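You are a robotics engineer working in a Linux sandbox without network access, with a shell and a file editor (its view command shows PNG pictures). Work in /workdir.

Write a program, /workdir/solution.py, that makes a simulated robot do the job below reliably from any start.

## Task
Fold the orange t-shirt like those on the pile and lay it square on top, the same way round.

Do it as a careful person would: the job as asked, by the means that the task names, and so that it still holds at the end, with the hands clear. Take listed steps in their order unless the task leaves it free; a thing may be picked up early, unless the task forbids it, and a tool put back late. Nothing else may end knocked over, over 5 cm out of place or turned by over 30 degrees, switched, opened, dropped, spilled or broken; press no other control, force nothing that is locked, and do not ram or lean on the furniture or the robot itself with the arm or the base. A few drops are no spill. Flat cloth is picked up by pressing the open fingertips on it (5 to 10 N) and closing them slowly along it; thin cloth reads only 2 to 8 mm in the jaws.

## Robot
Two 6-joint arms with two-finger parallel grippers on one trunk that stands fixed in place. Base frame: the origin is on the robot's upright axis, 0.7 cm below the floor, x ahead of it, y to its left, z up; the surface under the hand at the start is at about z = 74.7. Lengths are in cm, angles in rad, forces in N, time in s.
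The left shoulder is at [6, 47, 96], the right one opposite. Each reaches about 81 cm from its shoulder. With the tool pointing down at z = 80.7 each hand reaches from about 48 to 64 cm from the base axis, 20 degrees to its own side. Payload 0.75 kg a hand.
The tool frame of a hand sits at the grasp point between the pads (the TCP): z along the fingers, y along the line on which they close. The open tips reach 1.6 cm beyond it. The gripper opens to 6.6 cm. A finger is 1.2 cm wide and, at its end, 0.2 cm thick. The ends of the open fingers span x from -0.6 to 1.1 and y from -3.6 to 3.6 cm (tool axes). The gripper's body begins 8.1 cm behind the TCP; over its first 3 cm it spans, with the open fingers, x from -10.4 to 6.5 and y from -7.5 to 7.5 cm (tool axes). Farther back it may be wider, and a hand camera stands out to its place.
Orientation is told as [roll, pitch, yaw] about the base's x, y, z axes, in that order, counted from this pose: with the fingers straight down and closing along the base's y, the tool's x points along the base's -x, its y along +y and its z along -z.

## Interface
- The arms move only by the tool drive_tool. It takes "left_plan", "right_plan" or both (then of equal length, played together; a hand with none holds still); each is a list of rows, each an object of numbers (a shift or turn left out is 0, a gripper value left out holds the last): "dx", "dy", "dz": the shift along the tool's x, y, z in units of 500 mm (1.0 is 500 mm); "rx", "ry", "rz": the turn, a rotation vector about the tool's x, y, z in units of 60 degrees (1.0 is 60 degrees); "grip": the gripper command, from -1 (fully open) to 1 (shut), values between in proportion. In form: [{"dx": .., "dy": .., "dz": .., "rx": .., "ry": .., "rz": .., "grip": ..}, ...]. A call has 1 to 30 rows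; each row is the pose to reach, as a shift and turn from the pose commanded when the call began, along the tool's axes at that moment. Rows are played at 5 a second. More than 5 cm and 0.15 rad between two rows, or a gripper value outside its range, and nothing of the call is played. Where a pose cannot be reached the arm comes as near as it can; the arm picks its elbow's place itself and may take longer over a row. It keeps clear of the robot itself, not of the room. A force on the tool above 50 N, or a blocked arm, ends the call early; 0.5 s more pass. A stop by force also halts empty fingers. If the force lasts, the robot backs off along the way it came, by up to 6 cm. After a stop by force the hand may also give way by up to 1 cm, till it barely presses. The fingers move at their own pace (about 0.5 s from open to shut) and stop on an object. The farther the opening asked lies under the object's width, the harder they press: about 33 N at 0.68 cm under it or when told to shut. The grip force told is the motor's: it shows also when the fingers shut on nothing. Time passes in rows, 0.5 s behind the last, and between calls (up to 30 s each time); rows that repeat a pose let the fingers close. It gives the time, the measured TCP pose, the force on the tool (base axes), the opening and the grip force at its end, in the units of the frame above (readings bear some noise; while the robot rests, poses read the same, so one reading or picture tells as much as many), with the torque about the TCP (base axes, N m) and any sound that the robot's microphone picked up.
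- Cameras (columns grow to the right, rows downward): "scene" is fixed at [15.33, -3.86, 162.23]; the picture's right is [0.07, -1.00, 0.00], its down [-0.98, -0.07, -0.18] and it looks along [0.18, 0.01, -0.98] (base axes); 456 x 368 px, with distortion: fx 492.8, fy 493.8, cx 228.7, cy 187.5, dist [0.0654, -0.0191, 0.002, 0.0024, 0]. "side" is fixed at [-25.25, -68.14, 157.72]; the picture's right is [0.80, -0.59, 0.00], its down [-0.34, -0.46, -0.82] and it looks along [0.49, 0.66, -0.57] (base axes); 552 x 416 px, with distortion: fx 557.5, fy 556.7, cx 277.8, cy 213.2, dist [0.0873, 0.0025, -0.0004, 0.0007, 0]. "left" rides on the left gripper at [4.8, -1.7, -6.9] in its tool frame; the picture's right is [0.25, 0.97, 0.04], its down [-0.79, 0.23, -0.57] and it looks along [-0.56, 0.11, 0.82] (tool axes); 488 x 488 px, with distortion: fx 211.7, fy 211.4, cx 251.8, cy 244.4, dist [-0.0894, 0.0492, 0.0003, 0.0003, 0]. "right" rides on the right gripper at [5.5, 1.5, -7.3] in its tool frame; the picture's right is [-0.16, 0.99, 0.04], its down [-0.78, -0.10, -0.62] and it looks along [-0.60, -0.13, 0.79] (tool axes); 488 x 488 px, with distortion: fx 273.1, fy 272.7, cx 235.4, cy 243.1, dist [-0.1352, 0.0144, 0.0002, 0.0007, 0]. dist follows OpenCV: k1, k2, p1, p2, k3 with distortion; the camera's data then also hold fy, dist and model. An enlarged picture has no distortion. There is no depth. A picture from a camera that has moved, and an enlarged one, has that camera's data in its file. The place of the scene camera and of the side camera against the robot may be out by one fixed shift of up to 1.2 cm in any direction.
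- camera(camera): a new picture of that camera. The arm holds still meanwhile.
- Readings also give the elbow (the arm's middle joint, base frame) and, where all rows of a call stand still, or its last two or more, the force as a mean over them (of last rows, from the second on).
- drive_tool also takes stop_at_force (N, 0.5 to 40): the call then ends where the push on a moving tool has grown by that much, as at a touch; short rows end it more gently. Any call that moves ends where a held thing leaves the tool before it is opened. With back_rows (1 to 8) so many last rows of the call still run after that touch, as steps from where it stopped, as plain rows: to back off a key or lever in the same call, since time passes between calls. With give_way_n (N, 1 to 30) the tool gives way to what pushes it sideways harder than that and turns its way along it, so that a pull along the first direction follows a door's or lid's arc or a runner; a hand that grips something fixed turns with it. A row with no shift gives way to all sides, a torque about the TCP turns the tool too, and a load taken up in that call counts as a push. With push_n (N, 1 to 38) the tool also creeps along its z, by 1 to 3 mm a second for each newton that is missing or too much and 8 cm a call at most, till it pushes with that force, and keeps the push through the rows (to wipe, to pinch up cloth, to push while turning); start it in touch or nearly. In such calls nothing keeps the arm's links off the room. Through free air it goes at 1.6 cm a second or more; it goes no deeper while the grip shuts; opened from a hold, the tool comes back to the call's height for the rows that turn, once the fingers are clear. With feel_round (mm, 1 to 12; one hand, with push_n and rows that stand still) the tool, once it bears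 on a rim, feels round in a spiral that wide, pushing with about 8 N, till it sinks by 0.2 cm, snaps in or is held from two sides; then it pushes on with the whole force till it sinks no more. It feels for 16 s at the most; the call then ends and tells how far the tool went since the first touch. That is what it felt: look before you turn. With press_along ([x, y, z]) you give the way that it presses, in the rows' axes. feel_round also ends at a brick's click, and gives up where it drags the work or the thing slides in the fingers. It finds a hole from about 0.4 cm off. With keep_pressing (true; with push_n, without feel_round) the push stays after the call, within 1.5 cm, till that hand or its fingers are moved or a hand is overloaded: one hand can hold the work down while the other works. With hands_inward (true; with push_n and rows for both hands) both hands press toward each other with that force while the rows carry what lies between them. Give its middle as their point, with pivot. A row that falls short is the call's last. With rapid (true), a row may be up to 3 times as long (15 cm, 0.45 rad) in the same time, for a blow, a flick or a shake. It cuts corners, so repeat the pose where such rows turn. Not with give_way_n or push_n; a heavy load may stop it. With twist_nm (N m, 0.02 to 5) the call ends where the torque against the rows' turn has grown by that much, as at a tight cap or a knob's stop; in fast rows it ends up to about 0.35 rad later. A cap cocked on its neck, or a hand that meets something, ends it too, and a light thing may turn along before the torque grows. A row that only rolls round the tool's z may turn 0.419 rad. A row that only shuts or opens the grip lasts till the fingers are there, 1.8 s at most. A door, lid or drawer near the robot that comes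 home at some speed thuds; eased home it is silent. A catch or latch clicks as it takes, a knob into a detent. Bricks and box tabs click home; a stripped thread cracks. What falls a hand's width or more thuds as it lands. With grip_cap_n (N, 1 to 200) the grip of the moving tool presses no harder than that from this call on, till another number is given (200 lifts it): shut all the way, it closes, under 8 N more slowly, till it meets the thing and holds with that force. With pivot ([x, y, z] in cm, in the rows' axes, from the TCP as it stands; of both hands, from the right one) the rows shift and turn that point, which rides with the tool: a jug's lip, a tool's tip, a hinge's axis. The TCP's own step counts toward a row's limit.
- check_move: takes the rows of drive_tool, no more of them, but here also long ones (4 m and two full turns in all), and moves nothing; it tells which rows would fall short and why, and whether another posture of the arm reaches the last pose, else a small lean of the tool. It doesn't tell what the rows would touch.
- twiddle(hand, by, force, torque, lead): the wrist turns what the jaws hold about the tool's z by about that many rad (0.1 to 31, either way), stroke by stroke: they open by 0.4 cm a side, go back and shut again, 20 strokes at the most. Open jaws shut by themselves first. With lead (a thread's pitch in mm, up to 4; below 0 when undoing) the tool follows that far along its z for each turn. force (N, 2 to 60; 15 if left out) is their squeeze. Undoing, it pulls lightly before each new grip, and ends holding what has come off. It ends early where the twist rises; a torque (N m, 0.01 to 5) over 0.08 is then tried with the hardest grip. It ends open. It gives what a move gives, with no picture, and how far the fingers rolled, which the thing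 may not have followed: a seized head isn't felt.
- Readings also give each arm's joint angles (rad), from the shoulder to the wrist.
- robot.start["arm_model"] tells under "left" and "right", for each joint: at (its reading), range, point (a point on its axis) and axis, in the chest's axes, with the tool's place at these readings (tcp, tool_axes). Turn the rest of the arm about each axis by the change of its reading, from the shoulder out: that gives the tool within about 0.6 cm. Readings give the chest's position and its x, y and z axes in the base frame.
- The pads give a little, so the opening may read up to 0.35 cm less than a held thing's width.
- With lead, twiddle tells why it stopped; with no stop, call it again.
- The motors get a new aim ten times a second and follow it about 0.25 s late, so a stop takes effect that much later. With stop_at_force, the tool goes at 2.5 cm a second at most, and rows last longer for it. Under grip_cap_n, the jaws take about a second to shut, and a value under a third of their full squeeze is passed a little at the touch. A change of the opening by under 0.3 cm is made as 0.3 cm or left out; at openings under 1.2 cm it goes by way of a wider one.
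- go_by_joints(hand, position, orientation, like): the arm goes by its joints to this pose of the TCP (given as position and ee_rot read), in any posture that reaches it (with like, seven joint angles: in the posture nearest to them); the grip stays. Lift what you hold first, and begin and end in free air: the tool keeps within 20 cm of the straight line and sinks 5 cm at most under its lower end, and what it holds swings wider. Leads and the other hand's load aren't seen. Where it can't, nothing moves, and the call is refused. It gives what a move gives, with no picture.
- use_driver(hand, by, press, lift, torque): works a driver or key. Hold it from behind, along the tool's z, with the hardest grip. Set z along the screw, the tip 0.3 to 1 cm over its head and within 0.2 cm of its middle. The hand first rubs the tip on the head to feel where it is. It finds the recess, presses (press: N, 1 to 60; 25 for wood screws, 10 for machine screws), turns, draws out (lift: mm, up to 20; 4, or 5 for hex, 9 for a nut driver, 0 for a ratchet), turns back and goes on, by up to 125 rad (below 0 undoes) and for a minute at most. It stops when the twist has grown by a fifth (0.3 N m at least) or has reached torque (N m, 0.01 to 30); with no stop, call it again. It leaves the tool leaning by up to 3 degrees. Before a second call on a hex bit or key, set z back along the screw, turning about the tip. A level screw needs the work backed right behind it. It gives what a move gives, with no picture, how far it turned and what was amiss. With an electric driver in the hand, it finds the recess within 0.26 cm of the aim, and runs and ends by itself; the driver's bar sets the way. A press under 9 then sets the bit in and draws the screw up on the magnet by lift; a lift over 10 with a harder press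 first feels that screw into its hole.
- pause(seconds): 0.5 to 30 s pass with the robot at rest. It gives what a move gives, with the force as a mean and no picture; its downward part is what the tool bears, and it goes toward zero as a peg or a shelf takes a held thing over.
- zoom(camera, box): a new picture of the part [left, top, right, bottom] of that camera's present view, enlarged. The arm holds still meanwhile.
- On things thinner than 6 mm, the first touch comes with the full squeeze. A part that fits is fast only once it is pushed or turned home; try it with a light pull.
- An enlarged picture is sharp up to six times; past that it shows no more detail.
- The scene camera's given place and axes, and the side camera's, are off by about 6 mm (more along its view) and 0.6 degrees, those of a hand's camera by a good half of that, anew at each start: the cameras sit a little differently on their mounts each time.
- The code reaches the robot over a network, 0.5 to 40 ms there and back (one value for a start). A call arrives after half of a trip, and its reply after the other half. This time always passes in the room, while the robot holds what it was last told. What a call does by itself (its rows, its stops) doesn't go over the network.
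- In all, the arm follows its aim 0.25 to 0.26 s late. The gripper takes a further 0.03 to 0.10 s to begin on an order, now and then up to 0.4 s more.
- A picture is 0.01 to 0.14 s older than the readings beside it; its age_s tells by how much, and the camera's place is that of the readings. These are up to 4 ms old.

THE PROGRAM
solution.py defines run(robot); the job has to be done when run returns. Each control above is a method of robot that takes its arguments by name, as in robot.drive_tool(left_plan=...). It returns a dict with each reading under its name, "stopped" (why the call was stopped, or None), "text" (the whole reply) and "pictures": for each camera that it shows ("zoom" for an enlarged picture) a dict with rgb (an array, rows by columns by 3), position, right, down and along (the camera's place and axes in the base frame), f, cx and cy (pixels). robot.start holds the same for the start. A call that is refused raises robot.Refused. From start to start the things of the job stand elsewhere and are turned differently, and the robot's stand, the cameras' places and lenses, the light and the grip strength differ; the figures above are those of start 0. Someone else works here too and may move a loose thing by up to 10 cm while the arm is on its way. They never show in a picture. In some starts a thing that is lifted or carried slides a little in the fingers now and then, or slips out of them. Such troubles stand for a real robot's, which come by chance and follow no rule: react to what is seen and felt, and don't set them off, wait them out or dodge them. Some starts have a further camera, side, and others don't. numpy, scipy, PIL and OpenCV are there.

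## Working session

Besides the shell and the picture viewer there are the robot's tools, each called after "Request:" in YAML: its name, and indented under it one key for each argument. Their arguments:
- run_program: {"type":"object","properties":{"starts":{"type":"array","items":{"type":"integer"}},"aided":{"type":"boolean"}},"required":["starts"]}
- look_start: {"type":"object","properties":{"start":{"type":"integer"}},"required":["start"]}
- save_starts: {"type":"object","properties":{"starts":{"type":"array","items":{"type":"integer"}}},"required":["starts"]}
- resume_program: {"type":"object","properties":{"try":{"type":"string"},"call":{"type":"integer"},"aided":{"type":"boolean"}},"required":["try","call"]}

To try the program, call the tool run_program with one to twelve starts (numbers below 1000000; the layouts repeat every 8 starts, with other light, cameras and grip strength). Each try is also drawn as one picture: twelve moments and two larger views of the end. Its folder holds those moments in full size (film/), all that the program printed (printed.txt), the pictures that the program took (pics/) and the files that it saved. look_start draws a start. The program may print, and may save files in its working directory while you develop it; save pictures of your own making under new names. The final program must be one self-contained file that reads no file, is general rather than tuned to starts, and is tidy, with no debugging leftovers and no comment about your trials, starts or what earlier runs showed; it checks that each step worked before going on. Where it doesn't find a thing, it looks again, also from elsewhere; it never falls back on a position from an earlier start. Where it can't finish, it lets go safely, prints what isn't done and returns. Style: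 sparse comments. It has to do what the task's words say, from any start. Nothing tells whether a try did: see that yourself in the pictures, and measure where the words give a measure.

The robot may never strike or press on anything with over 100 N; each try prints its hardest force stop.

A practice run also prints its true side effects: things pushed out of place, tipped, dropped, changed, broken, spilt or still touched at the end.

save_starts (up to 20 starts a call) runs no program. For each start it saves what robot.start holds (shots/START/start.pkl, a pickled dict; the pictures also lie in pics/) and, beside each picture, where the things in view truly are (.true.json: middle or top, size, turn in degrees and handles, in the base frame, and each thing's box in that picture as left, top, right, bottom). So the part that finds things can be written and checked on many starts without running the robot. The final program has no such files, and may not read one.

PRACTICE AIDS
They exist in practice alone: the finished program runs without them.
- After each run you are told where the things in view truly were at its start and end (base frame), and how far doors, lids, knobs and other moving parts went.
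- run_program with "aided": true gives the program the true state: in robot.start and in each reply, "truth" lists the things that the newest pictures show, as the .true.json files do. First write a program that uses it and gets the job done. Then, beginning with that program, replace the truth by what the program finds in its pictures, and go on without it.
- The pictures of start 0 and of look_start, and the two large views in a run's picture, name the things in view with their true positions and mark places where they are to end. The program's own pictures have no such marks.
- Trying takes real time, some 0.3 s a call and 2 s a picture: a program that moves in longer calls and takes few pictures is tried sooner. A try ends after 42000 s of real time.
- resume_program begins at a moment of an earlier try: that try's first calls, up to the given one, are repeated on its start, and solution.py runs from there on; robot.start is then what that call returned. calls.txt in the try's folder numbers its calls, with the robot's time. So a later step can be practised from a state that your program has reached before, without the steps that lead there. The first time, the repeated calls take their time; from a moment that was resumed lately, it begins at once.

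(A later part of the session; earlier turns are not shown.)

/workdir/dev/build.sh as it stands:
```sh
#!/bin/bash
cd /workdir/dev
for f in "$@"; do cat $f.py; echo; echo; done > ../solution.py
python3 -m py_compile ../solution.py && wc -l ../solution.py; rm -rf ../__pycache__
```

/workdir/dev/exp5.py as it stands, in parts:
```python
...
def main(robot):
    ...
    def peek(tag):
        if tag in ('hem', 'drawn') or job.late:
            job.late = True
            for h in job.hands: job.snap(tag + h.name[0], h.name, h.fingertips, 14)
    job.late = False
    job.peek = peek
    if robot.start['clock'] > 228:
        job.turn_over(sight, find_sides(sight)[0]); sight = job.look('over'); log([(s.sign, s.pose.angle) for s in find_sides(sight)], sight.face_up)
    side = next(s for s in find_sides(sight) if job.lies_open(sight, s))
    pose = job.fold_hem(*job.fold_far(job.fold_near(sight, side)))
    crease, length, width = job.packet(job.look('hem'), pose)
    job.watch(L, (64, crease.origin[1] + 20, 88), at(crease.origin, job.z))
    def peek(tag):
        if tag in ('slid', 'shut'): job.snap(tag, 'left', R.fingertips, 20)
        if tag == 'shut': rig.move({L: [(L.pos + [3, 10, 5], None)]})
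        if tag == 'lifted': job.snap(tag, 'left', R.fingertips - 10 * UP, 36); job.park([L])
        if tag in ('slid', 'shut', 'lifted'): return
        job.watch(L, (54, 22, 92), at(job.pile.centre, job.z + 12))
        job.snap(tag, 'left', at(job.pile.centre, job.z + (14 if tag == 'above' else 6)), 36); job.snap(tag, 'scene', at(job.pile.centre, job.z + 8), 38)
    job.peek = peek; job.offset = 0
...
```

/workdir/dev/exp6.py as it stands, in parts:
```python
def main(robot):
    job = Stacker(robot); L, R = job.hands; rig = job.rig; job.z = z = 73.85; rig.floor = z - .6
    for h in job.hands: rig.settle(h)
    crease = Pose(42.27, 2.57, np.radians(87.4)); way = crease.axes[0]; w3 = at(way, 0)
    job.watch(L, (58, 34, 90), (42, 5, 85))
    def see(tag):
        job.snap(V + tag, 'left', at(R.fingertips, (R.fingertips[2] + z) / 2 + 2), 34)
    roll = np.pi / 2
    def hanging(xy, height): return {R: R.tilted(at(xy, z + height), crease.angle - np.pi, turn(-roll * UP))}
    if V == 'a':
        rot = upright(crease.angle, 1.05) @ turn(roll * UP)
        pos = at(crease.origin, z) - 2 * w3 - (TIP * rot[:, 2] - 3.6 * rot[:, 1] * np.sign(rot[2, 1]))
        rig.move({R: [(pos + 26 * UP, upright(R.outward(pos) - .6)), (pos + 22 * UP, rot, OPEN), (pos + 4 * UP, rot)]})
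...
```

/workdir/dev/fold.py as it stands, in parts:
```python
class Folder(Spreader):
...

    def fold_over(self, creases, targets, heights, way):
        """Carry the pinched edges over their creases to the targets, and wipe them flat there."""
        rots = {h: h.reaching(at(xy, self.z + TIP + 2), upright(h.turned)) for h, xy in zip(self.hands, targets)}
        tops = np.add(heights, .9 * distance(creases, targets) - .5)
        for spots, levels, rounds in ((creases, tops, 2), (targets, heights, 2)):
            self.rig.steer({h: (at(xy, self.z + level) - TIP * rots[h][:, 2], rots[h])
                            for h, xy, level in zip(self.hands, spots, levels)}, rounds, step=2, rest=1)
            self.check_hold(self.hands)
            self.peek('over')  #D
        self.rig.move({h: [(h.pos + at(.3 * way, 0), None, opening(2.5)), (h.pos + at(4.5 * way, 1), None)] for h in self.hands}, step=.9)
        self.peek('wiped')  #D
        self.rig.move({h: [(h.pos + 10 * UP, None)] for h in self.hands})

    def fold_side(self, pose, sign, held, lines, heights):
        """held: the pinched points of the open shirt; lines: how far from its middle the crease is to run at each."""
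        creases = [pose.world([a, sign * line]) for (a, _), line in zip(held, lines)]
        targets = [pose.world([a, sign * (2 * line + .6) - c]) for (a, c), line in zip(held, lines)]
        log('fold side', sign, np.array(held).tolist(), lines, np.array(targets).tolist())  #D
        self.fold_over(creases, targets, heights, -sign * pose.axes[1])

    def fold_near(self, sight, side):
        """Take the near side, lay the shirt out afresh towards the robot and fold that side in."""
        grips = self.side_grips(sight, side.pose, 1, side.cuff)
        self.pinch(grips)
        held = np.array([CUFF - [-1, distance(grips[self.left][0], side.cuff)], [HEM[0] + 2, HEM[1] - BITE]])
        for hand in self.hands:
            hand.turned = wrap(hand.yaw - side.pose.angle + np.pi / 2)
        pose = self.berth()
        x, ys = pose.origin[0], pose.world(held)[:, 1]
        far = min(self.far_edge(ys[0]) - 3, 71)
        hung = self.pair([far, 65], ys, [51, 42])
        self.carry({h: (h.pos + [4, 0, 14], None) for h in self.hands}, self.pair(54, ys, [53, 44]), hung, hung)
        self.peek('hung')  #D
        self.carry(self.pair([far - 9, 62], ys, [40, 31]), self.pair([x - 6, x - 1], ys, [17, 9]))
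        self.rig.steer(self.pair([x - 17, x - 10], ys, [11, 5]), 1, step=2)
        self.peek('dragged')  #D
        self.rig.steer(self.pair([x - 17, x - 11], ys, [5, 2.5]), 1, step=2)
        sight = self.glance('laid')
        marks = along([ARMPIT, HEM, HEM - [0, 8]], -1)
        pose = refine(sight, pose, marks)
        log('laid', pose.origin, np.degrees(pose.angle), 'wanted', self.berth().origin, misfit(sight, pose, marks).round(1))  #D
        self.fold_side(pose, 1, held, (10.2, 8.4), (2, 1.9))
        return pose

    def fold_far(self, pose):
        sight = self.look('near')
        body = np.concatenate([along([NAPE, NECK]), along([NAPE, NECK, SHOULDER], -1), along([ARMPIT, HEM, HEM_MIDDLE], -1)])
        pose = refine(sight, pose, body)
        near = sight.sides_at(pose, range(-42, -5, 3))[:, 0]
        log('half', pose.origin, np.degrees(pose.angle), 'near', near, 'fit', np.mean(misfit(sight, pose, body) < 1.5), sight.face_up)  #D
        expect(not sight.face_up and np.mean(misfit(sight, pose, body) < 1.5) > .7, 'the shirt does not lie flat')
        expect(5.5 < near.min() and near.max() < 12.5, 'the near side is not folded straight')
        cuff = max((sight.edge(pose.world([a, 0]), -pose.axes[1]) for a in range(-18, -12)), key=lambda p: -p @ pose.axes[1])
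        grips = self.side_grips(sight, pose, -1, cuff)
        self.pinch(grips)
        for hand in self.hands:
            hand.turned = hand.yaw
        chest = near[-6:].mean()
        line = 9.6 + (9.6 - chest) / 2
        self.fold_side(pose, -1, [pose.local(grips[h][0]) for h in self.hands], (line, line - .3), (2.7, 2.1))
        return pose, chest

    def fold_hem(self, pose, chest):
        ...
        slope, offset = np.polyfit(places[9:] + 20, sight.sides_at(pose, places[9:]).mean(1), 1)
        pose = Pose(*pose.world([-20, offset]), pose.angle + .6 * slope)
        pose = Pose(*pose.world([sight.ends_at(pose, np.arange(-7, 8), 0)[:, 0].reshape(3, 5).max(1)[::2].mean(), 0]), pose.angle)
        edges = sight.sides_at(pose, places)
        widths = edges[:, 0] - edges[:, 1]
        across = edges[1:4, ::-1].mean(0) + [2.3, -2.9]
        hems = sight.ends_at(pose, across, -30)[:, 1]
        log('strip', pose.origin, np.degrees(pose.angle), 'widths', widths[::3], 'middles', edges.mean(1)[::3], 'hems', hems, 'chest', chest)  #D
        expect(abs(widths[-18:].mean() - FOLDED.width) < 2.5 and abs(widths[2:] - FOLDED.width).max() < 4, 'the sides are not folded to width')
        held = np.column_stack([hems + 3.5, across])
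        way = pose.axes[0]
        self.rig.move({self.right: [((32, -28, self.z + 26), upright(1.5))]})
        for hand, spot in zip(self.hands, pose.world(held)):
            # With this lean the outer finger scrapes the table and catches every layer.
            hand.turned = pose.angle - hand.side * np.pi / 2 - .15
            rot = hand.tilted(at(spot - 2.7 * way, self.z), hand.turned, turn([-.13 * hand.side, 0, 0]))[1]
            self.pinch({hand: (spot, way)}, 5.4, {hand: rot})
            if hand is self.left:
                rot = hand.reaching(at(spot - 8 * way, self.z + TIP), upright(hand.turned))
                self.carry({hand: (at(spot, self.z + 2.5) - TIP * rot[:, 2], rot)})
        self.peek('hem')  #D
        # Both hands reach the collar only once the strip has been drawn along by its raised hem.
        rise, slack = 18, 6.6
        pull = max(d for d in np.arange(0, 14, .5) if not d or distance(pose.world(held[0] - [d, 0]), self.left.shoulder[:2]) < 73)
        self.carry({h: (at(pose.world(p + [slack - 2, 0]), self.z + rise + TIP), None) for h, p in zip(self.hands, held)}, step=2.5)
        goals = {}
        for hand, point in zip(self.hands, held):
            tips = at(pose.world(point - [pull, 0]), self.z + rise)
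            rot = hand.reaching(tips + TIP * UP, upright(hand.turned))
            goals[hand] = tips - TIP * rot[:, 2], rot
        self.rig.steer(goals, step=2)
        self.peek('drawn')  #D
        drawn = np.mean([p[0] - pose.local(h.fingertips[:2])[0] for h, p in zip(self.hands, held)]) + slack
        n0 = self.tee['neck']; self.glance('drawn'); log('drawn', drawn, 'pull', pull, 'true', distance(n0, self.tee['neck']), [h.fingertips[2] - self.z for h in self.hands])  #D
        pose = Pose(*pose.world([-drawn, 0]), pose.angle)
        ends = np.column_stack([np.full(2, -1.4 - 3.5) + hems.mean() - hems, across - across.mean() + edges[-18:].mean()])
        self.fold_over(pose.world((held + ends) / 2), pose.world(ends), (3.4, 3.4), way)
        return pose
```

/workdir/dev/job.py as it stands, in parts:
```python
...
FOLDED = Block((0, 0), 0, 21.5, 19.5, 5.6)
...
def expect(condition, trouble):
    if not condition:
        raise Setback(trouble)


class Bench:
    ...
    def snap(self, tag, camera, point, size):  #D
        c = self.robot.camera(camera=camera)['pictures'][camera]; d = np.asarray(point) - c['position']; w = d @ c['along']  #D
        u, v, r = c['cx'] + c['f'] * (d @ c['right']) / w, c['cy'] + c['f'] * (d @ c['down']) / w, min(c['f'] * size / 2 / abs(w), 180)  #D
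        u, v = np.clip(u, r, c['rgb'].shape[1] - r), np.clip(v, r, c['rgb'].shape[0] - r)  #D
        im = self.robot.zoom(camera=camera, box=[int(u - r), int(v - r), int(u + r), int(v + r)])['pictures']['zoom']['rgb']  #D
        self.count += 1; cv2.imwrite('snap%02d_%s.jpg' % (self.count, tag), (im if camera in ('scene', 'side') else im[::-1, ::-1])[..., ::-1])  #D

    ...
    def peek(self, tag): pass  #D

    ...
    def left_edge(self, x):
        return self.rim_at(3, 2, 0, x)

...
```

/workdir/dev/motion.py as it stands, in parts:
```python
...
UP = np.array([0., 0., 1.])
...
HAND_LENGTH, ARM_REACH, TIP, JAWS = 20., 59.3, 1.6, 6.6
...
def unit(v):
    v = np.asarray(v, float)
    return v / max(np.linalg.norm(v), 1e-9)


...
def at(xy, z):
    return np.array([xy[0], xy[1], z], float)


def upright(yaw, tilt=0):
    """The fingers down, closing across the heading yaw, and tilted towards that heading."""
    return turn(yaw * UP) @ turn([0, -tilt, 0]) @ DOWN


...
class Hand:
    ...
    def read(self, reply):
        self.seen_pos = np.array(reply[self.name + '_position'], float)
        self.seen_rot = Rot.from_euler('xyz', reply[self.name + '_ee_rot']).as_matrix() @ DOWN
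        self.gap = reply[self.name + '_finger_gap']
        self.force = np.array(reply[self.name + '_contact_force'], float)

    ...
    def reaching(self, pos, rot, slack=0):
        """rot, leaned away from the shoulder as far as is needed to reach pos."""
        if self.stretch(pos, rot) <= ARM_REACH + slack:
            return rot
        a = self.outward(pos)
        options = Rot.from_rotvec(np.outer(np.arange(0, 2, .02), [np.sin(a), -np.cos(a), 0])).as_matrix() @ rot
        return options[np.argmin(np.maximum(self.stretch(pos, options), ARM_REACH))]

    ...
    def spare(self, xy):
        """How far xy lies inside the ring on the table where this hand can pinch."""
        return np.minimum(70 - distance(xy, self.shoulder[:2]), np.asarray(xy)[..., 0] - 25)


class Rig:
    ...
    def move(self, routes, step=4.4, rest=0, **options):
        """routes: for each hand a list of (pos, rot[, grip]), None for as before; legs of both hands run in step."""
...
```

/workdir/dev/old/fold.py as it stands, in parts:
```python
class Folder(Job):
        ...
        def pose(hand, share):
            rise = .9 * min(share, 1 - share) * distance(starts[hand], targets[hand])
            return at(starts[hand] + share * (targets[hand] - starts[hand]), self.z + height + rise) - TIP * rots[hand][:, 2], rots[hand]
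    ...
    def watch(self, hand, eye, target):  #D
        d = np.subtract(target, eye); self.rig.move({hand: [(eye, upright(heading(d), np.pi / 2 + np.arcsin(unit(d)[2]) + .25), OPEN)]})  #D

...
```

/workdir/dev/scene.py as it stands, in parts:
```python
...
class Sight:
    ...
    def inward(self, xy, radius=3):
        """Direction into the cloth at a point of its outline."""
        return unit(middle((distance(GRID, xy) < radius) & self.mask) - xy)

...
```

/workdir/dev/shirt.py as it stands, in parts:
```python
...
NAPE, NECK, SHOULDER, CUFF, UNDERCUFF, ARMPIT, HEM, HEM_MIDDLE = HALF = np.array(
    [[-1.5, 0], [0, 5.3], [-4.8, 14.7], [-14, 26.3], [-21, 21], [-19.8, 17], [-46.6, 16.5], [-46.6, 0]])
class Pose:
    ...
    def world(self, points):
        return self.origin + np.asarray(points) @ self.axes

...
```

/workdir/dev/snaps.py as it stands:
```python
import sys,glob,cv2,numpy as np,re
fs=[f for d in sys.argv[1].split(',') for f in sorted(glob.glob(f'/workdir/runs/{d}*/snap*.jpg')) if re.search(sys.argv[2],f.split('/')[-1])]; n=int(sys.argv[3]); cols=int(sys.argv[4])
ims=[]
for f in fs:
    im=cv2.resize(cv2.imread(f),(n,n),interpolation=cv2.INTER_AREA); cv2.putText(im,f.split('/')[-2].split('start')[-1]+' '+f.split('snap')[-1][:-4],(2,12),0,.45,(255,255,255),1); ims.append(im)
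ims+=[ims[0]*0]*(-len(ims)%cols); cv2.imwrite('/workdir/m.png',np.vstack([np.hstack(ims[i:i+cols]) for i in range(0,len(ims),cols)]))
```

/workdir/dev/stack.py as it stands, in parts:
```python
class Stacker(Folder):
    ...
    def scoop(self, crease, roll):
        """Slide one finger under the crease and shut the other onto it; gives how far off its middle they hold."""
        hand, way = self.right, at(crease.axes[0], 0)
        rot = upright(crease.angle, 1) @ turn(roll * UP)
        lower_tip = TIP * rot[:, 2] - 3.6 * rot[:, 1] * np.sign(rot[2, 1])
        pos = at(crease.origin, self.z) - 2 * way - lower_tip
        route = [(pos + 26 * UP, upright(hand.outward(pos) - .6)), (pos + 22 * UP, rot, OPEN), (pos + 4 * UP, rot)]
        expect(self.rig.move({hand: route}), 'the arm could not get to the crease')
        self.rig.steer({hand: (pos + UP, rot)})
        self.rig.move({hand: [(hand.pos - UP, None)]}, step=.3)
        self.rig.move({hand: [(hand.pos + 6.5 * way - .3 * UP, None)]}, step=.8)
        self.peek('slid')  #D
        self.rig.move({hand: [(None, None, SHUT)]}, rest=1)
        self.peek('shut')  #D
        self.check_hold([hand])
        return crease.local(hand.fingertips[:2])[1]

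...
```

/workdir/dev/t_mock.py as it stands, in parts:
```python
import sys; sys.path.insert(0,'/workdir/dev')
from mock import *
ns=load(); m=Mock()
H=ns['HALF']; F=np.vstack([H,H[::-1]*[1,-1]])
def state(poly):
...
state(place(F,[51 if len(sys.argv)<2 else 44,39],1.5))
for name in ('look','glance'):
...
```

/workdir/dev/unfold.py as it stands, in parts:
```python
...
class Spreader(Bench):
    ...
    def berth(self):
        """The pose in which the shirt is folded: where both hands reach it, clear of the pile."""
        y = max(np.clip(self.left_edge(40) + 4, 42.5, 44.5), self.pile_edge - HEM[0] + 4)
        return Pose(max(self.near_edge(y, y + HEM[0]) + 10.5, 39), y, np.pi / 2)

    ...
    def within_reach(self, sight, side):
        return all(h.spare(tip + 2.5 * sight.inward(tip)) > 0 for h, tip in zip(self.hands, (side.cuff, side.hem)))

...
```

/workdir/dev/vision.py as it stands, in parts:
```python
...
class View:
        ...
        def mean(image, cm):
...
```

View /workdir/m.png

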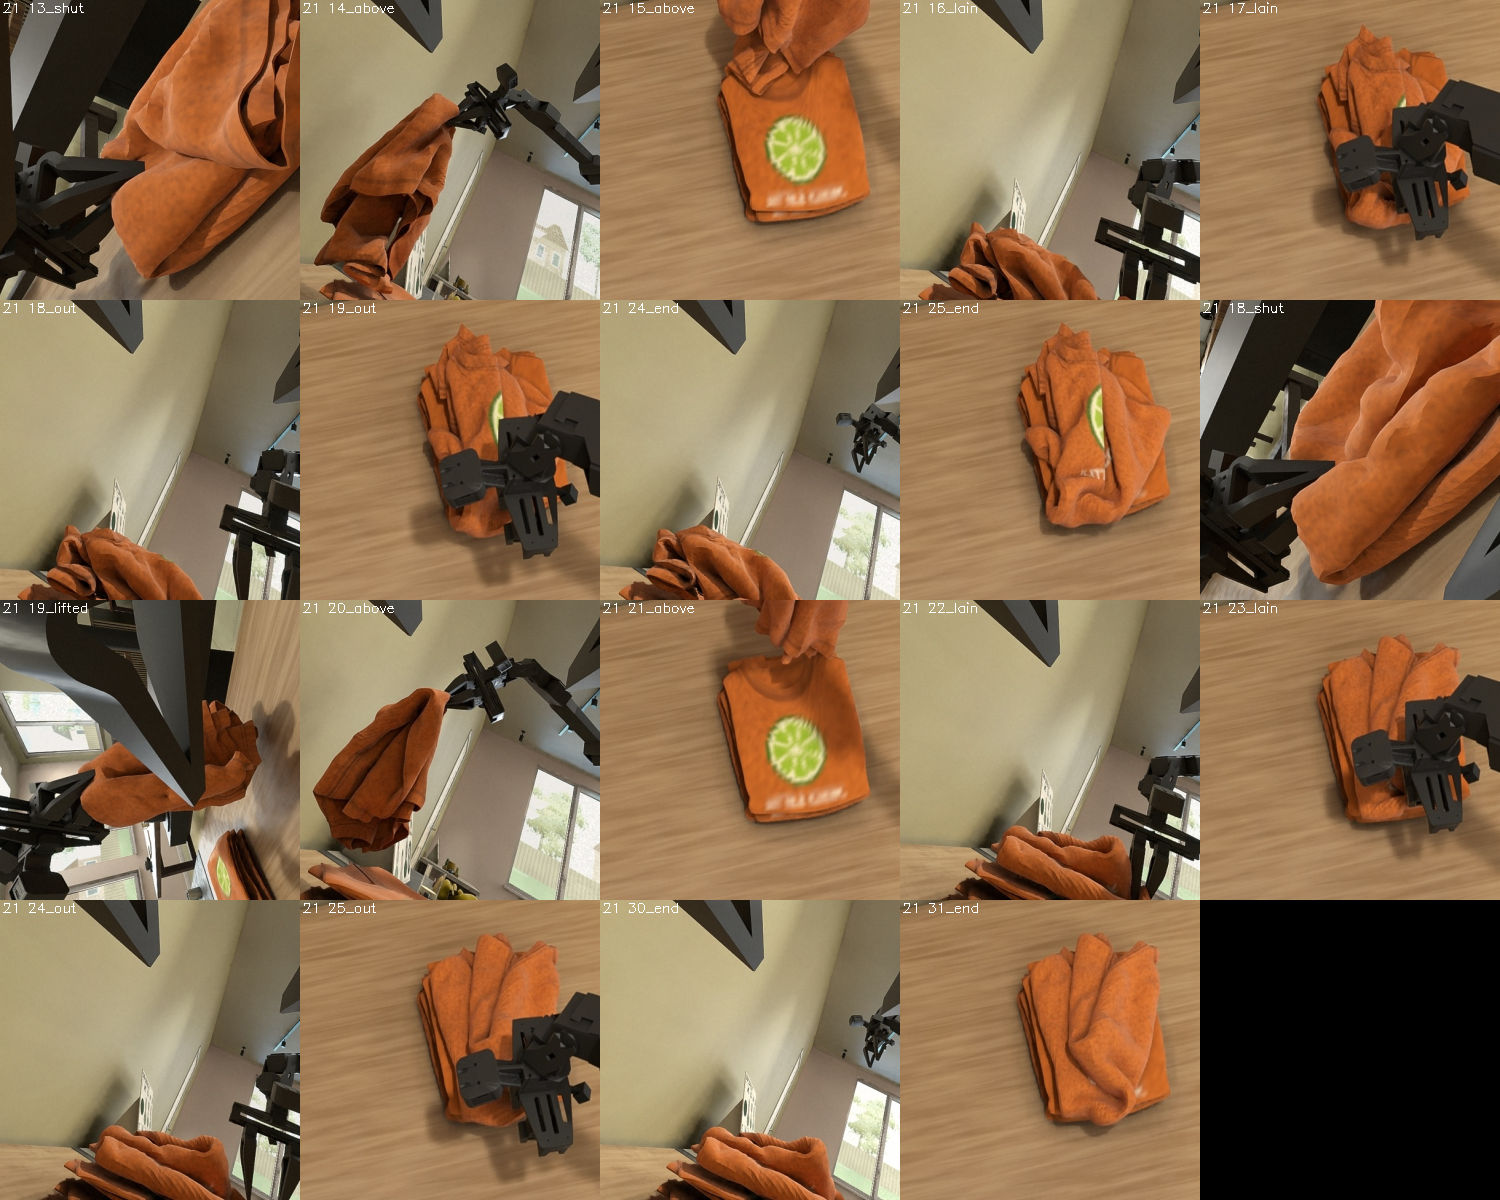

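```bash
cd /workdir/dev; python3 snaps.py 009_start21 "after|slid|shut|over|half|laid|out|patted" 300 5; grep -n "" old/exp3.py | tail -60
```

```text
5:    job = Folder(robot); L, R = job.hands; rig = job.rig
6:    sight = job.survey()
7:    pose = job.strip(sight, Pose(42, 40, 1.48)); log('pose', pose.origin, np.degrees(pose.angle))
8:    mid = at(pose.world([-38, 0]), job.z + 1)
9:    job.watch(R, (33, -32, 86), mid)
10:    job.snap('before', 'right', mid, 24)
11:    job.pat(L, [pose.world([a, 7.3]) for a in (-41, -37.7, -28, -24.7)], pose.angle)
12:    rig.move({L: [(L.pos + [0, 10, 10], None)]})
13:    job.snap('after', 'right', mid, 24)
14:    mid = at(pose.world([-22, 0]), job.z + 3)
15:    job.watch(R, (33, -24, 88), mid)
16:    job.peek = lambda tag: job.snap(tag, 'right', mid + 4 * UP, 34)
17:    if not job.fold_hem(sight, pose): job.let_go([L])
18:    sight = job.look('hem')
19:    fold = pose.local(job.edge(sight, pose.world([-12, 0]), -pose.axes[0]))[0]; log('fold at', fold, job.tee['top_z'])
20:    job.watch(R, (36, -10, 85), mid)
21:    job.snap('before', 'right', mid, 24)
22:    job.pat(L, [pose.world([fold + 1.5, c]) for c in (0, 4.2, -4.2)], pose.angle + np.pi / 2, .5)
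23:    rig.move({L: [(L.pos + [0, 10, 10], None)]})
24:    job.snap('after', 'right', mid, 24)
25:    spot = pose.world([fold + 4, 0])
26:    job.slide(sight, {L: (spot, spot + [0, -9])})
27:    sight = job.look('drawn')
28:    edge = job.edge(sight, middle(sight.mask), -pose.axes[0])
29:    sides = [job.edge(sight, edge + 4 * pose.axes[0], s * pose.axes[1]) for s in (1, -1)]
30:    edge = job.edge(sight, np.mean(sides, 0), -pose.axes[0]); way = at(pose.axes[0], 0); log('edge', edge, sides, job.tee['corners'], job.tee['top_z'])
31:    job.watch(L, (64, edge[1] + 22, 88), at(edge, job.z))
32:    def see(tag, size=26): job.snap(tag, 'left', job.fingertips(R) - (size - 26) / 2 * UP, size)
33:    rot = upright(pose.angle, np.radians(58)) @ turn(UP * np.pi / 2)
34:    low = TIP * rot[:, 2] - 3.6 * rot[:, 1] * np.sign(rot[2, 1])
35:    p = at(edge, job.z) - 2 * way - low
36:    rig.move({R: [(p + 22 * UP, rot, OPEN), (p + 4 * UP, rot)]})
37:    rig.steer({R: (p + UP, rot)})
38:    rig.move({R: [(R.pos - 1.0 * UP, None)]}, step=.3)
39:    rig.move({R: [(R.pos + 6.5 * way - .3 * UP, None)]}, step=.8)
40:    see('slid', 20); job.snap('slid', 'right', job.fingertips(R), 20)
41:    rig.move({R: [(None, None, SHUT)]}, rest=1)
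42:    see('shut', 20); job.snap('shut', 'right', job.fingertips(R), 20)
43:    pile = job.pile; top = job.z + pile.height
44:    rig.move({L: [((62, 40, 95), None)]})
45:    rig.move({R: [(R.pos + 8 * way + 16 * UP, None), (R.pos + 4 * way + 30 * UP, upright(pose.angle, .5) @ turn(UP * np.pi / 2))]}, step=2.5)
46:    def over(a, h, tilt):
47:        rot = upright(pile.angle, np.radians(tilt)) @ turn(-UP * np.pi / 2)
48:        return at(pile.centre + a * pile.axes[0], top + h) - TIP * rot[:, 2], rot
49:    rig.move({R: [((50, -10, top + 29), upright(.8, .3)), over(12, 28, 35)]}, step=2.5, rest=2)
50:    job.watch(L, (54, 22, 92), at(pile.centre, top + 6))
51:    def both(tag, size):
52:        job.snap(tag, 'left', at(pile.centre, top + 3 + (size - 34)), size); job.snap(tag, 'scene', at(pile.centre, top + 6), size + 4)
53:    both('over', 44)
54:    rig.move({R: [over(12, 21, 35), over(4, 20, 40), over(-3, 15, 50)]}, step=2)
55:    both('half', 38)
56:    rig.steer({R: over(-pile.length / 2 + .5, 2, 68)}, rounds=3, step=1.5)
57:    both('laid', 34)
58:    rig.move({R: [(None, None, opening(2.5)), (R.pos - at(7 * pile.axes[0], 0), None)]}, step=1.5)
59:    both('out', 34)
60:    rig.move({R: [(R.pos + 15 * UP, None)]})
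61:    job.pat(R, [pile.centre + np.array(p) @ pile.axes for p in ((-8.5, 0), (-8.5, 4.2), (-8.5, -4.2), (0, 4.2), (0, -4.2))], pile.angle + np.pi / 2, pile.height - .5)
62:    rig.move({R: [(R.pos + [-15, -10, 15], None)]})
63:    both('patted', 34)
64:    job.look('end'); log(job.tee)
```

View /workdir/m.png

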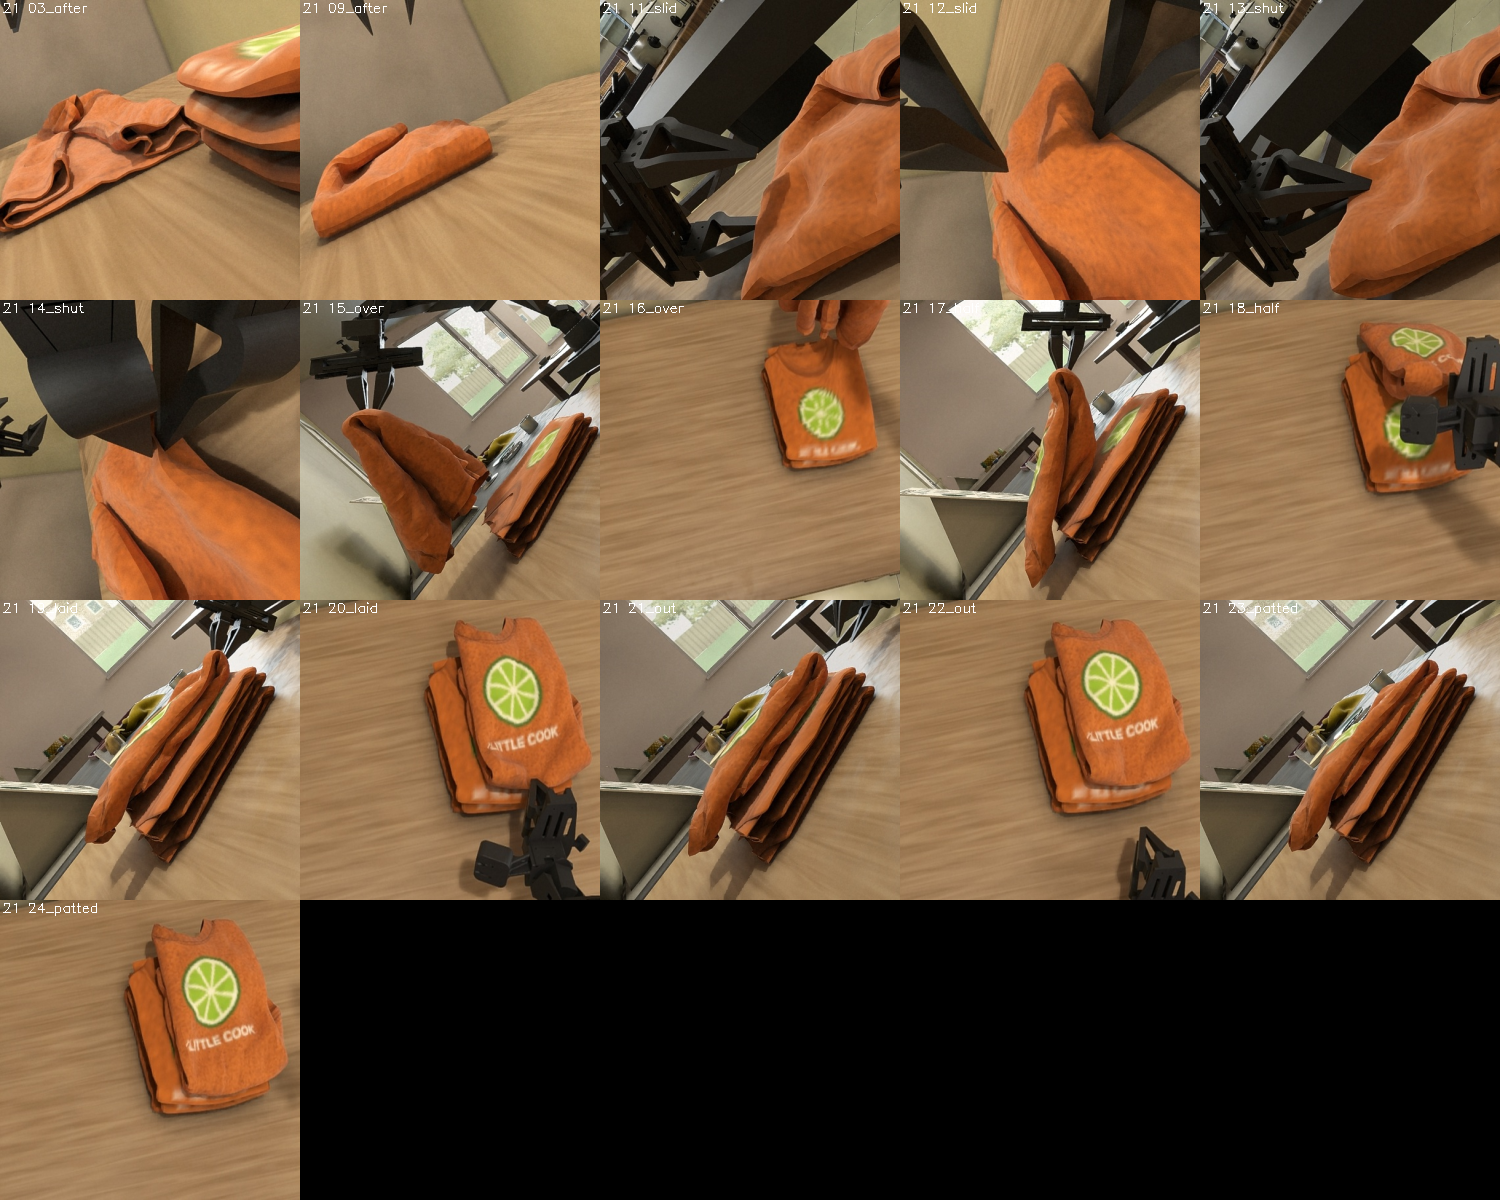

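```bash
cd /workdir/dev; for r in 014 015; do grep -v "^  [lr] " ../runs/${r}_start21/log.txt | cut -c1-330 | sed -n 5,32p; done; python3 mont.py 014 start21 "survey|laid|near|far|hem" 1.0 5 50,-14; cp ../m.png ../m1.png;  python3 mont.py 015 start21 "survey|laid|near|far|hem" 1.0 5 50,-14; python3 -c "
import cv2,numpy as np
cv2.imwrite('/workdir/m.png',np.vstack([cv2.imread('/workdir/m1.png'),cv2.imread('/workdir/m.png')]))"
```

```text
LOOK 1 survey area 1629 [[62.2, -6.3, 75.3], [32.6, -2.6, 74.0], [24.7, 31.6, 75.8], [71.0, 24.5, 74.6]] [48.7, 38.8, 74.2] 0.89 real 18
pinch left [28.1  30.91] 1 [  0.   0. -89.]
pinch right [35.85 -3.11] 1 [ 0.  0. 91.]
LOOK 2 laid area 1338 [[55.2, -7.9, 75.1], [27.4, -2.6, 77.6], [22.0, 28.4, 80.4], [64.3, 26.2, 74.8]] [39.9, 37.6, 74.4] 0.85 real 138
laid [39.93 38.9 ] 89.1845421540923 wanted [39.  40.5] [1.3 0.6 0.3 0.3 0.1 0.1 0.3 0.2 0.2 0.2 0.3 0.4 0.5 0.4 0.4 0.3 0.1 0.2 0.2 0.2 0.3 0.3 0.3 0.3 0.3 0.1 0.2 0.6 0.3 0.1 0.2 0.1 0.3 0.2 0.4]
fold side 1 [[-13.0, 22.054293699582324], [-44.6, 12.6]] (10.2, 9.1) [[40.799967019562665, 25.88363231943174], [33.096678604125046, -5.609924556037001]]
LOOK 4 near area 1288 [[56.2, -7.9, 74.8], [33.5, -5.1, 76.8], [43.3, 25.3, 76.8], [64.2, 26.2, 74.8]] [40.0, 37.7, 74.3] 0.71 real 216
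half [39.87 38.92] 89.64419836545143 near [10.7 10.8 10.7 10.6 10.6 10.5 10.1  9.9  9.7  9.2  8.9  8.4  8.1] fit 1.0 False
pinch left [61.48 24.78] 180 [ -0. -17. -76.]
pinch right [52.69 -5.96] 180 [  0. -19.  80.]
fold side -1 [[-13.999999999999995, -21.699999999999992], [-44.8, -13.099999999999987]] (np.float64(9.883333333333333), np.float64(9.383333333333333)) [[38.44956490090678, 24.92662335093338], [45.85815436312456, -5.919977793768382]]
LOOK 6 far area 904 [[42.9, -6.6, 77.0], [33.7, -5.1, 76.7], [42.2, 24.9, 76.6], [36.7, 25.7, 76.5]] [40.7, 37.6, 74.1] 0.5 real 360
strip [41.3 38.9] 88.18950650530155 widths [19.  20.1 21.  21.1 21.3 21.3 20.8 20.4 20.  19.8 19.4 18.8 17.9] middles [ 1.    0.75  0.3   0.25  0.25  0.15  0.1   0.    0.1  -0.1  -0.2  -0.3  -0.15] hems [-46.1 -47.7] chest 9.033333333333331
pinch left [46.18 -3.87] 71 [  0. -23. -40.]
pinch right [31.84 -5.02] 71 [  0.   0. 166.]
LOOK 7 drawn area 308 [[46.3, -13.8, 92.0], [35.2, -14.6, 91.2], [41.4, 7.9, 76.6], [35.9, 9.0, 76.4]] [40.3, 20.8, 74.1] 0.42 real 447
drawn 16.724593500006037 pull 10.0 true 16.804761230080004 [np.float64(18.764861876044506), np.float64(18.060698321201727)]
LOOK 9 hem area 461 [[47.2, 19.5, 78.4], [38.5, 18.7, 75.0], [41.9, 10.3, 76.2], [36.0, 12.0, 75.2]] [40.4, 22.8, 74.1] 0.27 real 629
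packet [40.65 10.84] 86.90035146625719 size 24.3 20.0 fill 0.95 [[ 11.4  12.7  12.1  12.   11.9  12.1  12.8  12. ]
 [-10.6 -11.  -11.4 -11.7 -12.3 -12.4 -12.3 -12.1]] [[ 10.7  10.6  10.3  10.2   9.9   9.7   9.4   9.1]
 [ -9.7  -9.6  -9.5  -9.4  -9.4 -10.  -11.3 -11.3]] [[28.4, 0.6, 75.4], [49.0, 0.2, 74.2], [49.7, 20.2, 75.3], [35.1, 24.3, 75.8]] 5.450000000000003
shove [39.85 -3.87] [40.23  3.12] True
LOOK 11 shoved area 448 [[47.4, 22.0, 78.4], [38.3, 22.0, 75.0], [41.1, 13.4, 76.2], [35.3, 15.5, 75.2]] [40.6, 25.8, 74.1] 0.26 real 679
packet [39.87 14.37] 81.14007934735267 size 23.8 19.7 fill 0.96 [[ 11.1  12.6  11.8  11.5  11.6  11.7  12.3  11.6]
 [-10.6 -10.7 -11.3 -11.5 -11.5 -11.7 -12.3 -12.2]] [[ 10.4  10.2  10.1  10.    9.8   9.6   9.4   9.2]
 [ -9.7  -9.3  -9.3  -9.2  -9.3  -9.8 -11.2 -11.4]] [[27.0, 4.7, 75.4], [47.0, 2.6, 74.3], [49.8, 22.5, 75.2], [32.6, 26.2, 74.7]] 5.3500000000000085
offset -2.576040996243623
LOOK 20 top area 0 [[54.9, -9.2, 79.7], [59.4, -21.9, 80.0], [58.9, -13.2, 79.4], [50.3, -20.7, 82.1]] [63.7, -19.7, 85.0] 0.23 real 1129
LOOK 1 survey area 1623 [[62.2, -6.3, 75.3], [32.6, -2.6, 74.0], [24.7, 31.6, 75.8], [71.0, 24.5, 74.6]] [48.7, 38.8, 74.2] 0.89 real 17
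pinch left [28.1  30.69] 1 [  0.   0. -89.]
pinch right [35.95 -3.12] 1 [ 0.  0. 91.]
LOOK 2 laid area 1352 [[55.4, -3.3, 75.1], [27.4, 1.0, 76.6], [22.1, 32.4, 80.6], [64.1, 31.1, 74.8]] [39.6, 42.1, 74.4] 0.85 real 158
laid [39.59 42.36] 89.7579850465977 wanted [39.  44.5] [0.6 0.4 0.3 0.2 0.1 0.2 0.2 0.3 0.3 0.3 0.4 0.5 0.3 0.2 0.2 0.1 0.3 0.3 0.2 0.2 0.4 0.2 0.2 0.1 0.2 0.1 0.5 0.4 0.1 0.2 0.2 0.2 0.1 0.1 0.1]
fold side 1 [[-13.0, 22.01293677952358], [-44.6, 12.6]] (10.2, 8.4) [[40.54890528335113, 29.35874905175627], [34.60254369162675, -2.2164155214205863]]
LOOK 3 near area 1284 [[57.0, -3.3, 75.1], [35.6, -1.5, 76.6], [43.6, 29.1, 76.6], [63.9, 31.0, 74.8]] [39.3, 41.7, 74.2] 0.7 real 242
half [39.92 42.65] 90.23113270012995 near [ 9.   9.4  9.7  9.9 10.   9.9  9.8  9.8  9.8  9.5  9.3  8.9  8.5] fit 1.0 False
pinch left [61.28 29.74] -180 [  0. -15. -90.]
pinch right [53.41 -2.39] -180 [  0. -25.  61.]
fold side -1 [[-13.000000000000002, -21.299999999999994], [-45.1, -13.299999999999999]] (np.float64(9.75), np.float64(9.45)) [[38.77589507707699, 29.64648125564066], [46.305326769178286, -2.4234058410421184]]
LOOK 4 far area 938 [[48.4, -4.0, 76.4], [36.9, -2.1, 76.6], [43.8, 28.8, 76.0], [39.2, 30.6, 76.0]] [39.7, 41.3, 74.1] 0.51 real 385
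strip [41.56 42.76] 90.46144479905938 widths [18.8 19.7 20.7 21.9 21.9 21.7 21.4 21.  20.9 20.9 20.7 20.3 19.9] middles [ 0.2   0.15  0.05 -0.35 -0.15 -0.15  0.    0.2   0.45  0.15  0.05 -0.15 -0.15] hems [-46.3 -48.4] chest 9.299999999999999
pinch left [49.07  0.02] 90 [-10. -19.  -5.]
pinch right [34.99 -2.2 ] 90 [ -7.  -0. 172.]
LOOK 9 drawn area 340 [[49.7, -10.7, 91.7], [38.5, -12.5, 92.1], [44.7, 9.7, 76.0], [40.2, 11.9, 75.9]] [41.3, 22.5, 74.1] 0.42 real 606
drawn 18.07427991709944 pull 11.5 true 18.867962264113206 [np.float64(17.749607966547714), np.float64(17.910771885828296)]
  ! None ['right hand out of reach, approached as far as the arm can: row 5 (row 5: joint 2 at its end (1 is at the shoulder); short by 1.0 cm and 0.087 rad)']
LOOK 16 hem area 445 [[48.9, 24.0, 78.0], [40.5, 22.5, 75.3], [45.0, 12.0, 75.6], [40.6, 14.8, 75.4]] [41.6, 24.3, 74.1] 0.25 real 760
packet [42.75 13.26] 87.40737512322814 size 22.3 20.8 fill 0.96 [[ 11.4  11.5  11.7  10.9  10.9  11.   11.6  11.6]
 [-10.5 -10.5 -10.5 -10.4 -10.9 -10.8 -10.8 -10.9]] [[ 11.   10.9  10.6  10.5  10.3  10.1   9.9   9.6]
 [-10.7 -10.6 -10.4 -10.3 -10.  -10.3 -10.5 -10.5]] [[30.7, 2.2, 75.8], [52.0, 2.6, 75.4], [52.2, 21.7, 74.4], [33.7, 23.9, 74.8]] 6.650000000000006
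offset -0.4515030696942648
LOOK 26 top area 0 [[59.3, -18.0, 80.1], [62.2, -29.9, 81.9], [53.9, -18.5, 81.2], [56.1, -22.3, 81.0]] [64.1, -22.5, 79.9] 0.22 real 1170
overhang [[-2.1427646920772503, -2.5427646920772524], [0.5572353079227508, -0.44276469207724745], [-0.2012101733456877, 0.29878982665430875], [1.9987898266543063, 0.4987898266543045]] lime []
true [[-14.1, -0.7], [8.8, -11.4], [12.0, 2.4], [-12.4, 7.0]] pile [[-9.3, -10.7], [10.4, -10.4], [12.1, 7.8], [-9.6, 8.4]] neck [10.56 -2.89] thick 8.5
shove [ 38.18 -17.91] [ 41.68 -18.13] True
LOOK 29 top area 0 [[59.4, -18.1, 80.1], [62.2, -30.0, 81.9], [54.0, -18.5, 81.2], [56.2, -22.3, 81.0]] [64.2, -22.6, 79.9] 0.22 real 1346
```

View /workdir/m.png

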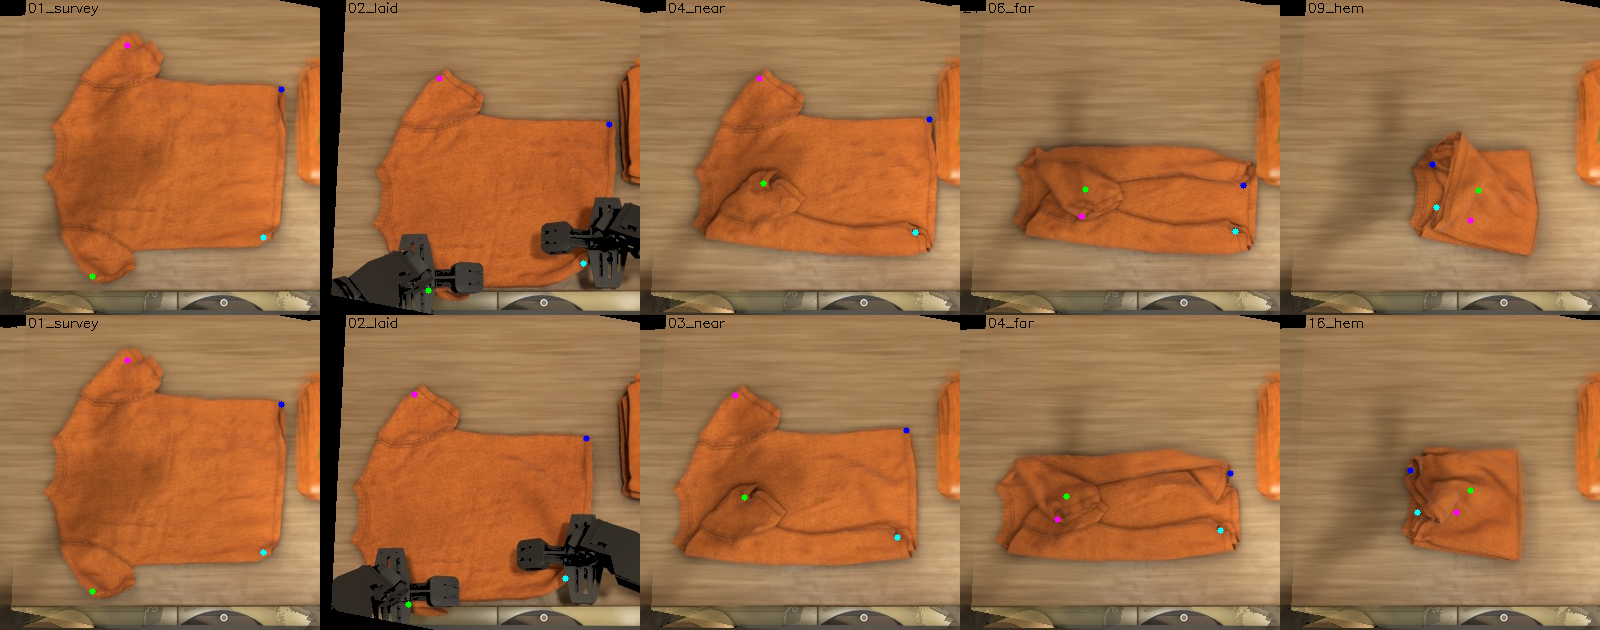

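```bash
cd /workdir/dev; python3 - <<'E'
import re
def sub(f,a,b):
    s=open(f).read(); assert s.count(a)==1,(f,a,s.count(a)); open(f,'w').write(s.replace(a,b))
sub('unfold.py',"y = max(np.clip(self.left_edge(40) + 4, 42.5, 44.5), self.pile_edge - HEM[0] + 4)","y = max(41, self.pile_edge - HEM[0] + 3.5)")
sub('unfold.py',"+ 10.5, 39), y","+ 10, 38.5), y")
sub('unfold.py',"        return all(h.spare(tip + 2.5 * sight.inward(tip)) > 0 for h, tip in zip(self.hands, (side.cuff, side.hem)))",
"""        spare = min(h.spare(tip + 2.5 * sight.inward(tip)) for h, tip in zip(self.hands, (side.cuff, side.hem)))
        return spare > 0 and unit(side.cuff - side.hem)[1] > .17""")
sub('fold.py',"def fold_over(self, creases, targets, heights, way):","def fold_over(self, creases, targets, heights, way, rots):")
sub('fold.py',"rots = {h: h.reaching(at(xy, self.z + TIP + 2), upright(h.turned)) for h, xy in zip(self.hands, targets)}","rots = {h: h.reaching(at(xy, self.z + TIP + 2), rot) for h, xy, rot in zip(self.hands, targets, rots)}")
sub('fold.py',"""        creases = [pose.world([a, sign * line]) for (a, _), line in zip(held, lines)]
""","""        held = held + np.array([[1.4, 0], [-.5, 0]])
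        creases = [pose.world([a, sign * line]) for (a, _), line in zip(held, lines)]
""")
sub('fold.py',"self.fold_over(creases, targets, heights, -sign * pose.axes[1])","self.fold_over(creases, targets, heights, -sign * pose.axes[1], [h.rot for h in self.hands])")
sub('fold.py',"(10.2, 8.4), (2, 1.9)","(9.5, 7.6), (2, 1.9)")
sub('fold.py',"line = 9.6 + (9.6 - chest) / 2","line = 8.6 + (8.9 - chest) / 2")
sub('fold.py',"(line, line - .3)","(line, line - .7)")
sub('fold.py',"        expect(abs(widths[-18:].mean() - FOLDED.width) < 2.5 and abs(widths[2:] - FOLDED.width).max() < 4, 'the sides are not folded to width')","        expect(abs(widths[-18:].mean() - 18) < 3.5 and abs(widths[2:] - 18).max() < 4.5, 'the sides are not folded to width')")
sub('fold.py',"held = np.column_stack([hems + 3.5, across])","held = np.column_stack([hems + 3, across])")
sub('fold.py',"        self.peek('hem')  #D\n","        self.peek('hem')  #D\n        held[:, 1] += -.5, .5\n")
sub('fold.py',"np.full(2, -1.4 - 3.5) + hems.mean() - hems, across - across.mean()","np.full(2, -1.6 - 3) + hems - hems.mean(), held[:, 1] - across.mean()")
sub('fold.py',"(3.4, 3.4), way)","(3.4, 3.4), way, [upright(h.turned) for h in self.hands])")
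sub('fold.py',"np.arange(0, 14, .5)","np.arange(0, 15, .5)")
sub('stack.py',"hand.pos + 6.5 * way - .3 * UP","hand.pos + 5.3 * way - .3 * UP")
E
grep -n "hems" fold.py; cat > ed.py <<'E'
def sub(f,a,b):
    f='/workdir/dev/'+f; s=open(f).read(); assert s.count(a)==1,(f,a,s.count(a)); open(f,'w').write(s.replace(a,b))
E
```

```text
83:        hems = sight.ends_at(pose, across, -30)[:, 1]
84:        log('strip', pose.origin, np.degrees(pose.angle), 'widths', widths[::3], 'middles', edges.mean(1)[::3], 'hems', hems, 'chest', chest)  #D
86:        held = np.column_stack([hems + 3, across])
113:        ends = np.column_stack([np.full(2, -1.6 - 3) + hems - hems.mean(), held[:, 1] - across.mean() + edges[-18:].mean()])
```

```bash
cd /workdir/dev; python3 - <<'E'
from ed import sub
sub('fold.py',"+ hems - hems.mean(), held","+ hems.mean() - hems, held")
sub('exp5.py',"""        if tag in ('hem', 'drawn') or job.late:
            job.late = True
            for h in job.hands: job.snap(tag + h.name[0], h.name, h.fingertips, 14)
""","""        if tag == 'over' and L.pos[2] < job.z + 9: job.snap(tag, 'scene', (L.pos + R.pos) / 2, 56)
""")
sub('exp5.py',"job.watch(L, (64, crease.origin[1] + 20, 88), at(crease.origin, job.z))","job.watch(L, (58, 34, 90), (42, 5, 85))")
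sub('exp5.py',"        if tag == 'shut': rig.move({L: [(L.pos + [3, 10, 5], None)]})\n","")
sub('exp5.py',"if tag in ('slid', 'shut', 'lifted'): return","if tag in ('slid', 'shut', 'lifted', 'out', 'shoved'): return")
E
./build.sh motion vision scene shirt job unfold fold stack shim exp5; python3 t_mock.py 2>&1 | tail; grep -v "^  [lr] " /tmp/mock/log.txt | tail -8 | cut -c1-200
```

```text
1246 ../solution.py
 [-10.6 -10.5 -10.6 -10.6 -10.6 -10.7 -10.7 -10.6]] [[ 9.6  9.6  9.5  9.5  9.6  9.6  9.5  9.4]
 [-9.5 -9.5 -9.6 -9.6 -9.5 -9.5 -9.7 -9.5]] [[0, 0, 0]] 1.7999999999999972
offset 6.4885867859630924e-15
LOOK 17 top area 0 [] [49, 39, 0] 0.5 real 14
overhang [[-0.14233968511877748, -0.14233968511878103], [-0.5423396851187761, -0.5423396851187743], [-0.34361138012851633, -0.3436113801285128], [0.05638861987148758, 0.056388619871484025]] lime [[-3.
LOOK 18 top area 0 [] [49, 39, 0] 0.5 real 17
overhang [[-0.14233968511877748, -0.14233968511878103], [-0.5423396851187761, -0.5423396851187743], [-0.34361138012851633, -0.3436113801285128], [0.05638861987148758, 0.056388619871484025]] lime [[-3.
real 17.858429193496704
```

Request:
resume_program:
  try: "007_start21"
  call: 188
  aided: true

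```text
start 21: the program ran to its end; ended at 423 s after 243 calls; force stops 0; side effects: none; picture: runs/019_start21/film.png
truly, at the start (base frame, cm): orange t-shirt middle [46.9, 9.9, 76.9], its own corners (two of the hem, then the upper outer ends) [[41.6, 13.6, 74.0], [47.7, 13.1, 75.9], [52.3, 3.9, 73.9], [41.3, 17.0, 73.9]], the middle of its top edge [58.8, 10.7, 74.0], 20% lying open; folded orange t-shirt middle [53.8, -19.8, 78.7]; folded orange t-shirt middle [53.7, -20.4, 76.7]; folded orange t-shirt middle [54.3, -19.7, 74.8]
truly, at the end (base frame, cm): orange t-shirt middle [45.2, -16.7, 79.9], its own corners (two of the hem, then the upper outer ends) [[36.2, -17.7, 74.0], [45.3, -24.0, 81.2], [44.6, -9.9, 80.7], [40.4, -18.6, 77.8]], the middle of its top edge [39.3, -17.1, 74.0], 19% lying open; folded orange t-shirt middle [54.1, -19.5, 78.6]; folded orange t-shirt middle [53.7, -20.6, 76.6]; folded orange t-shirt middle [54.1, -20.0, 74.7]
```

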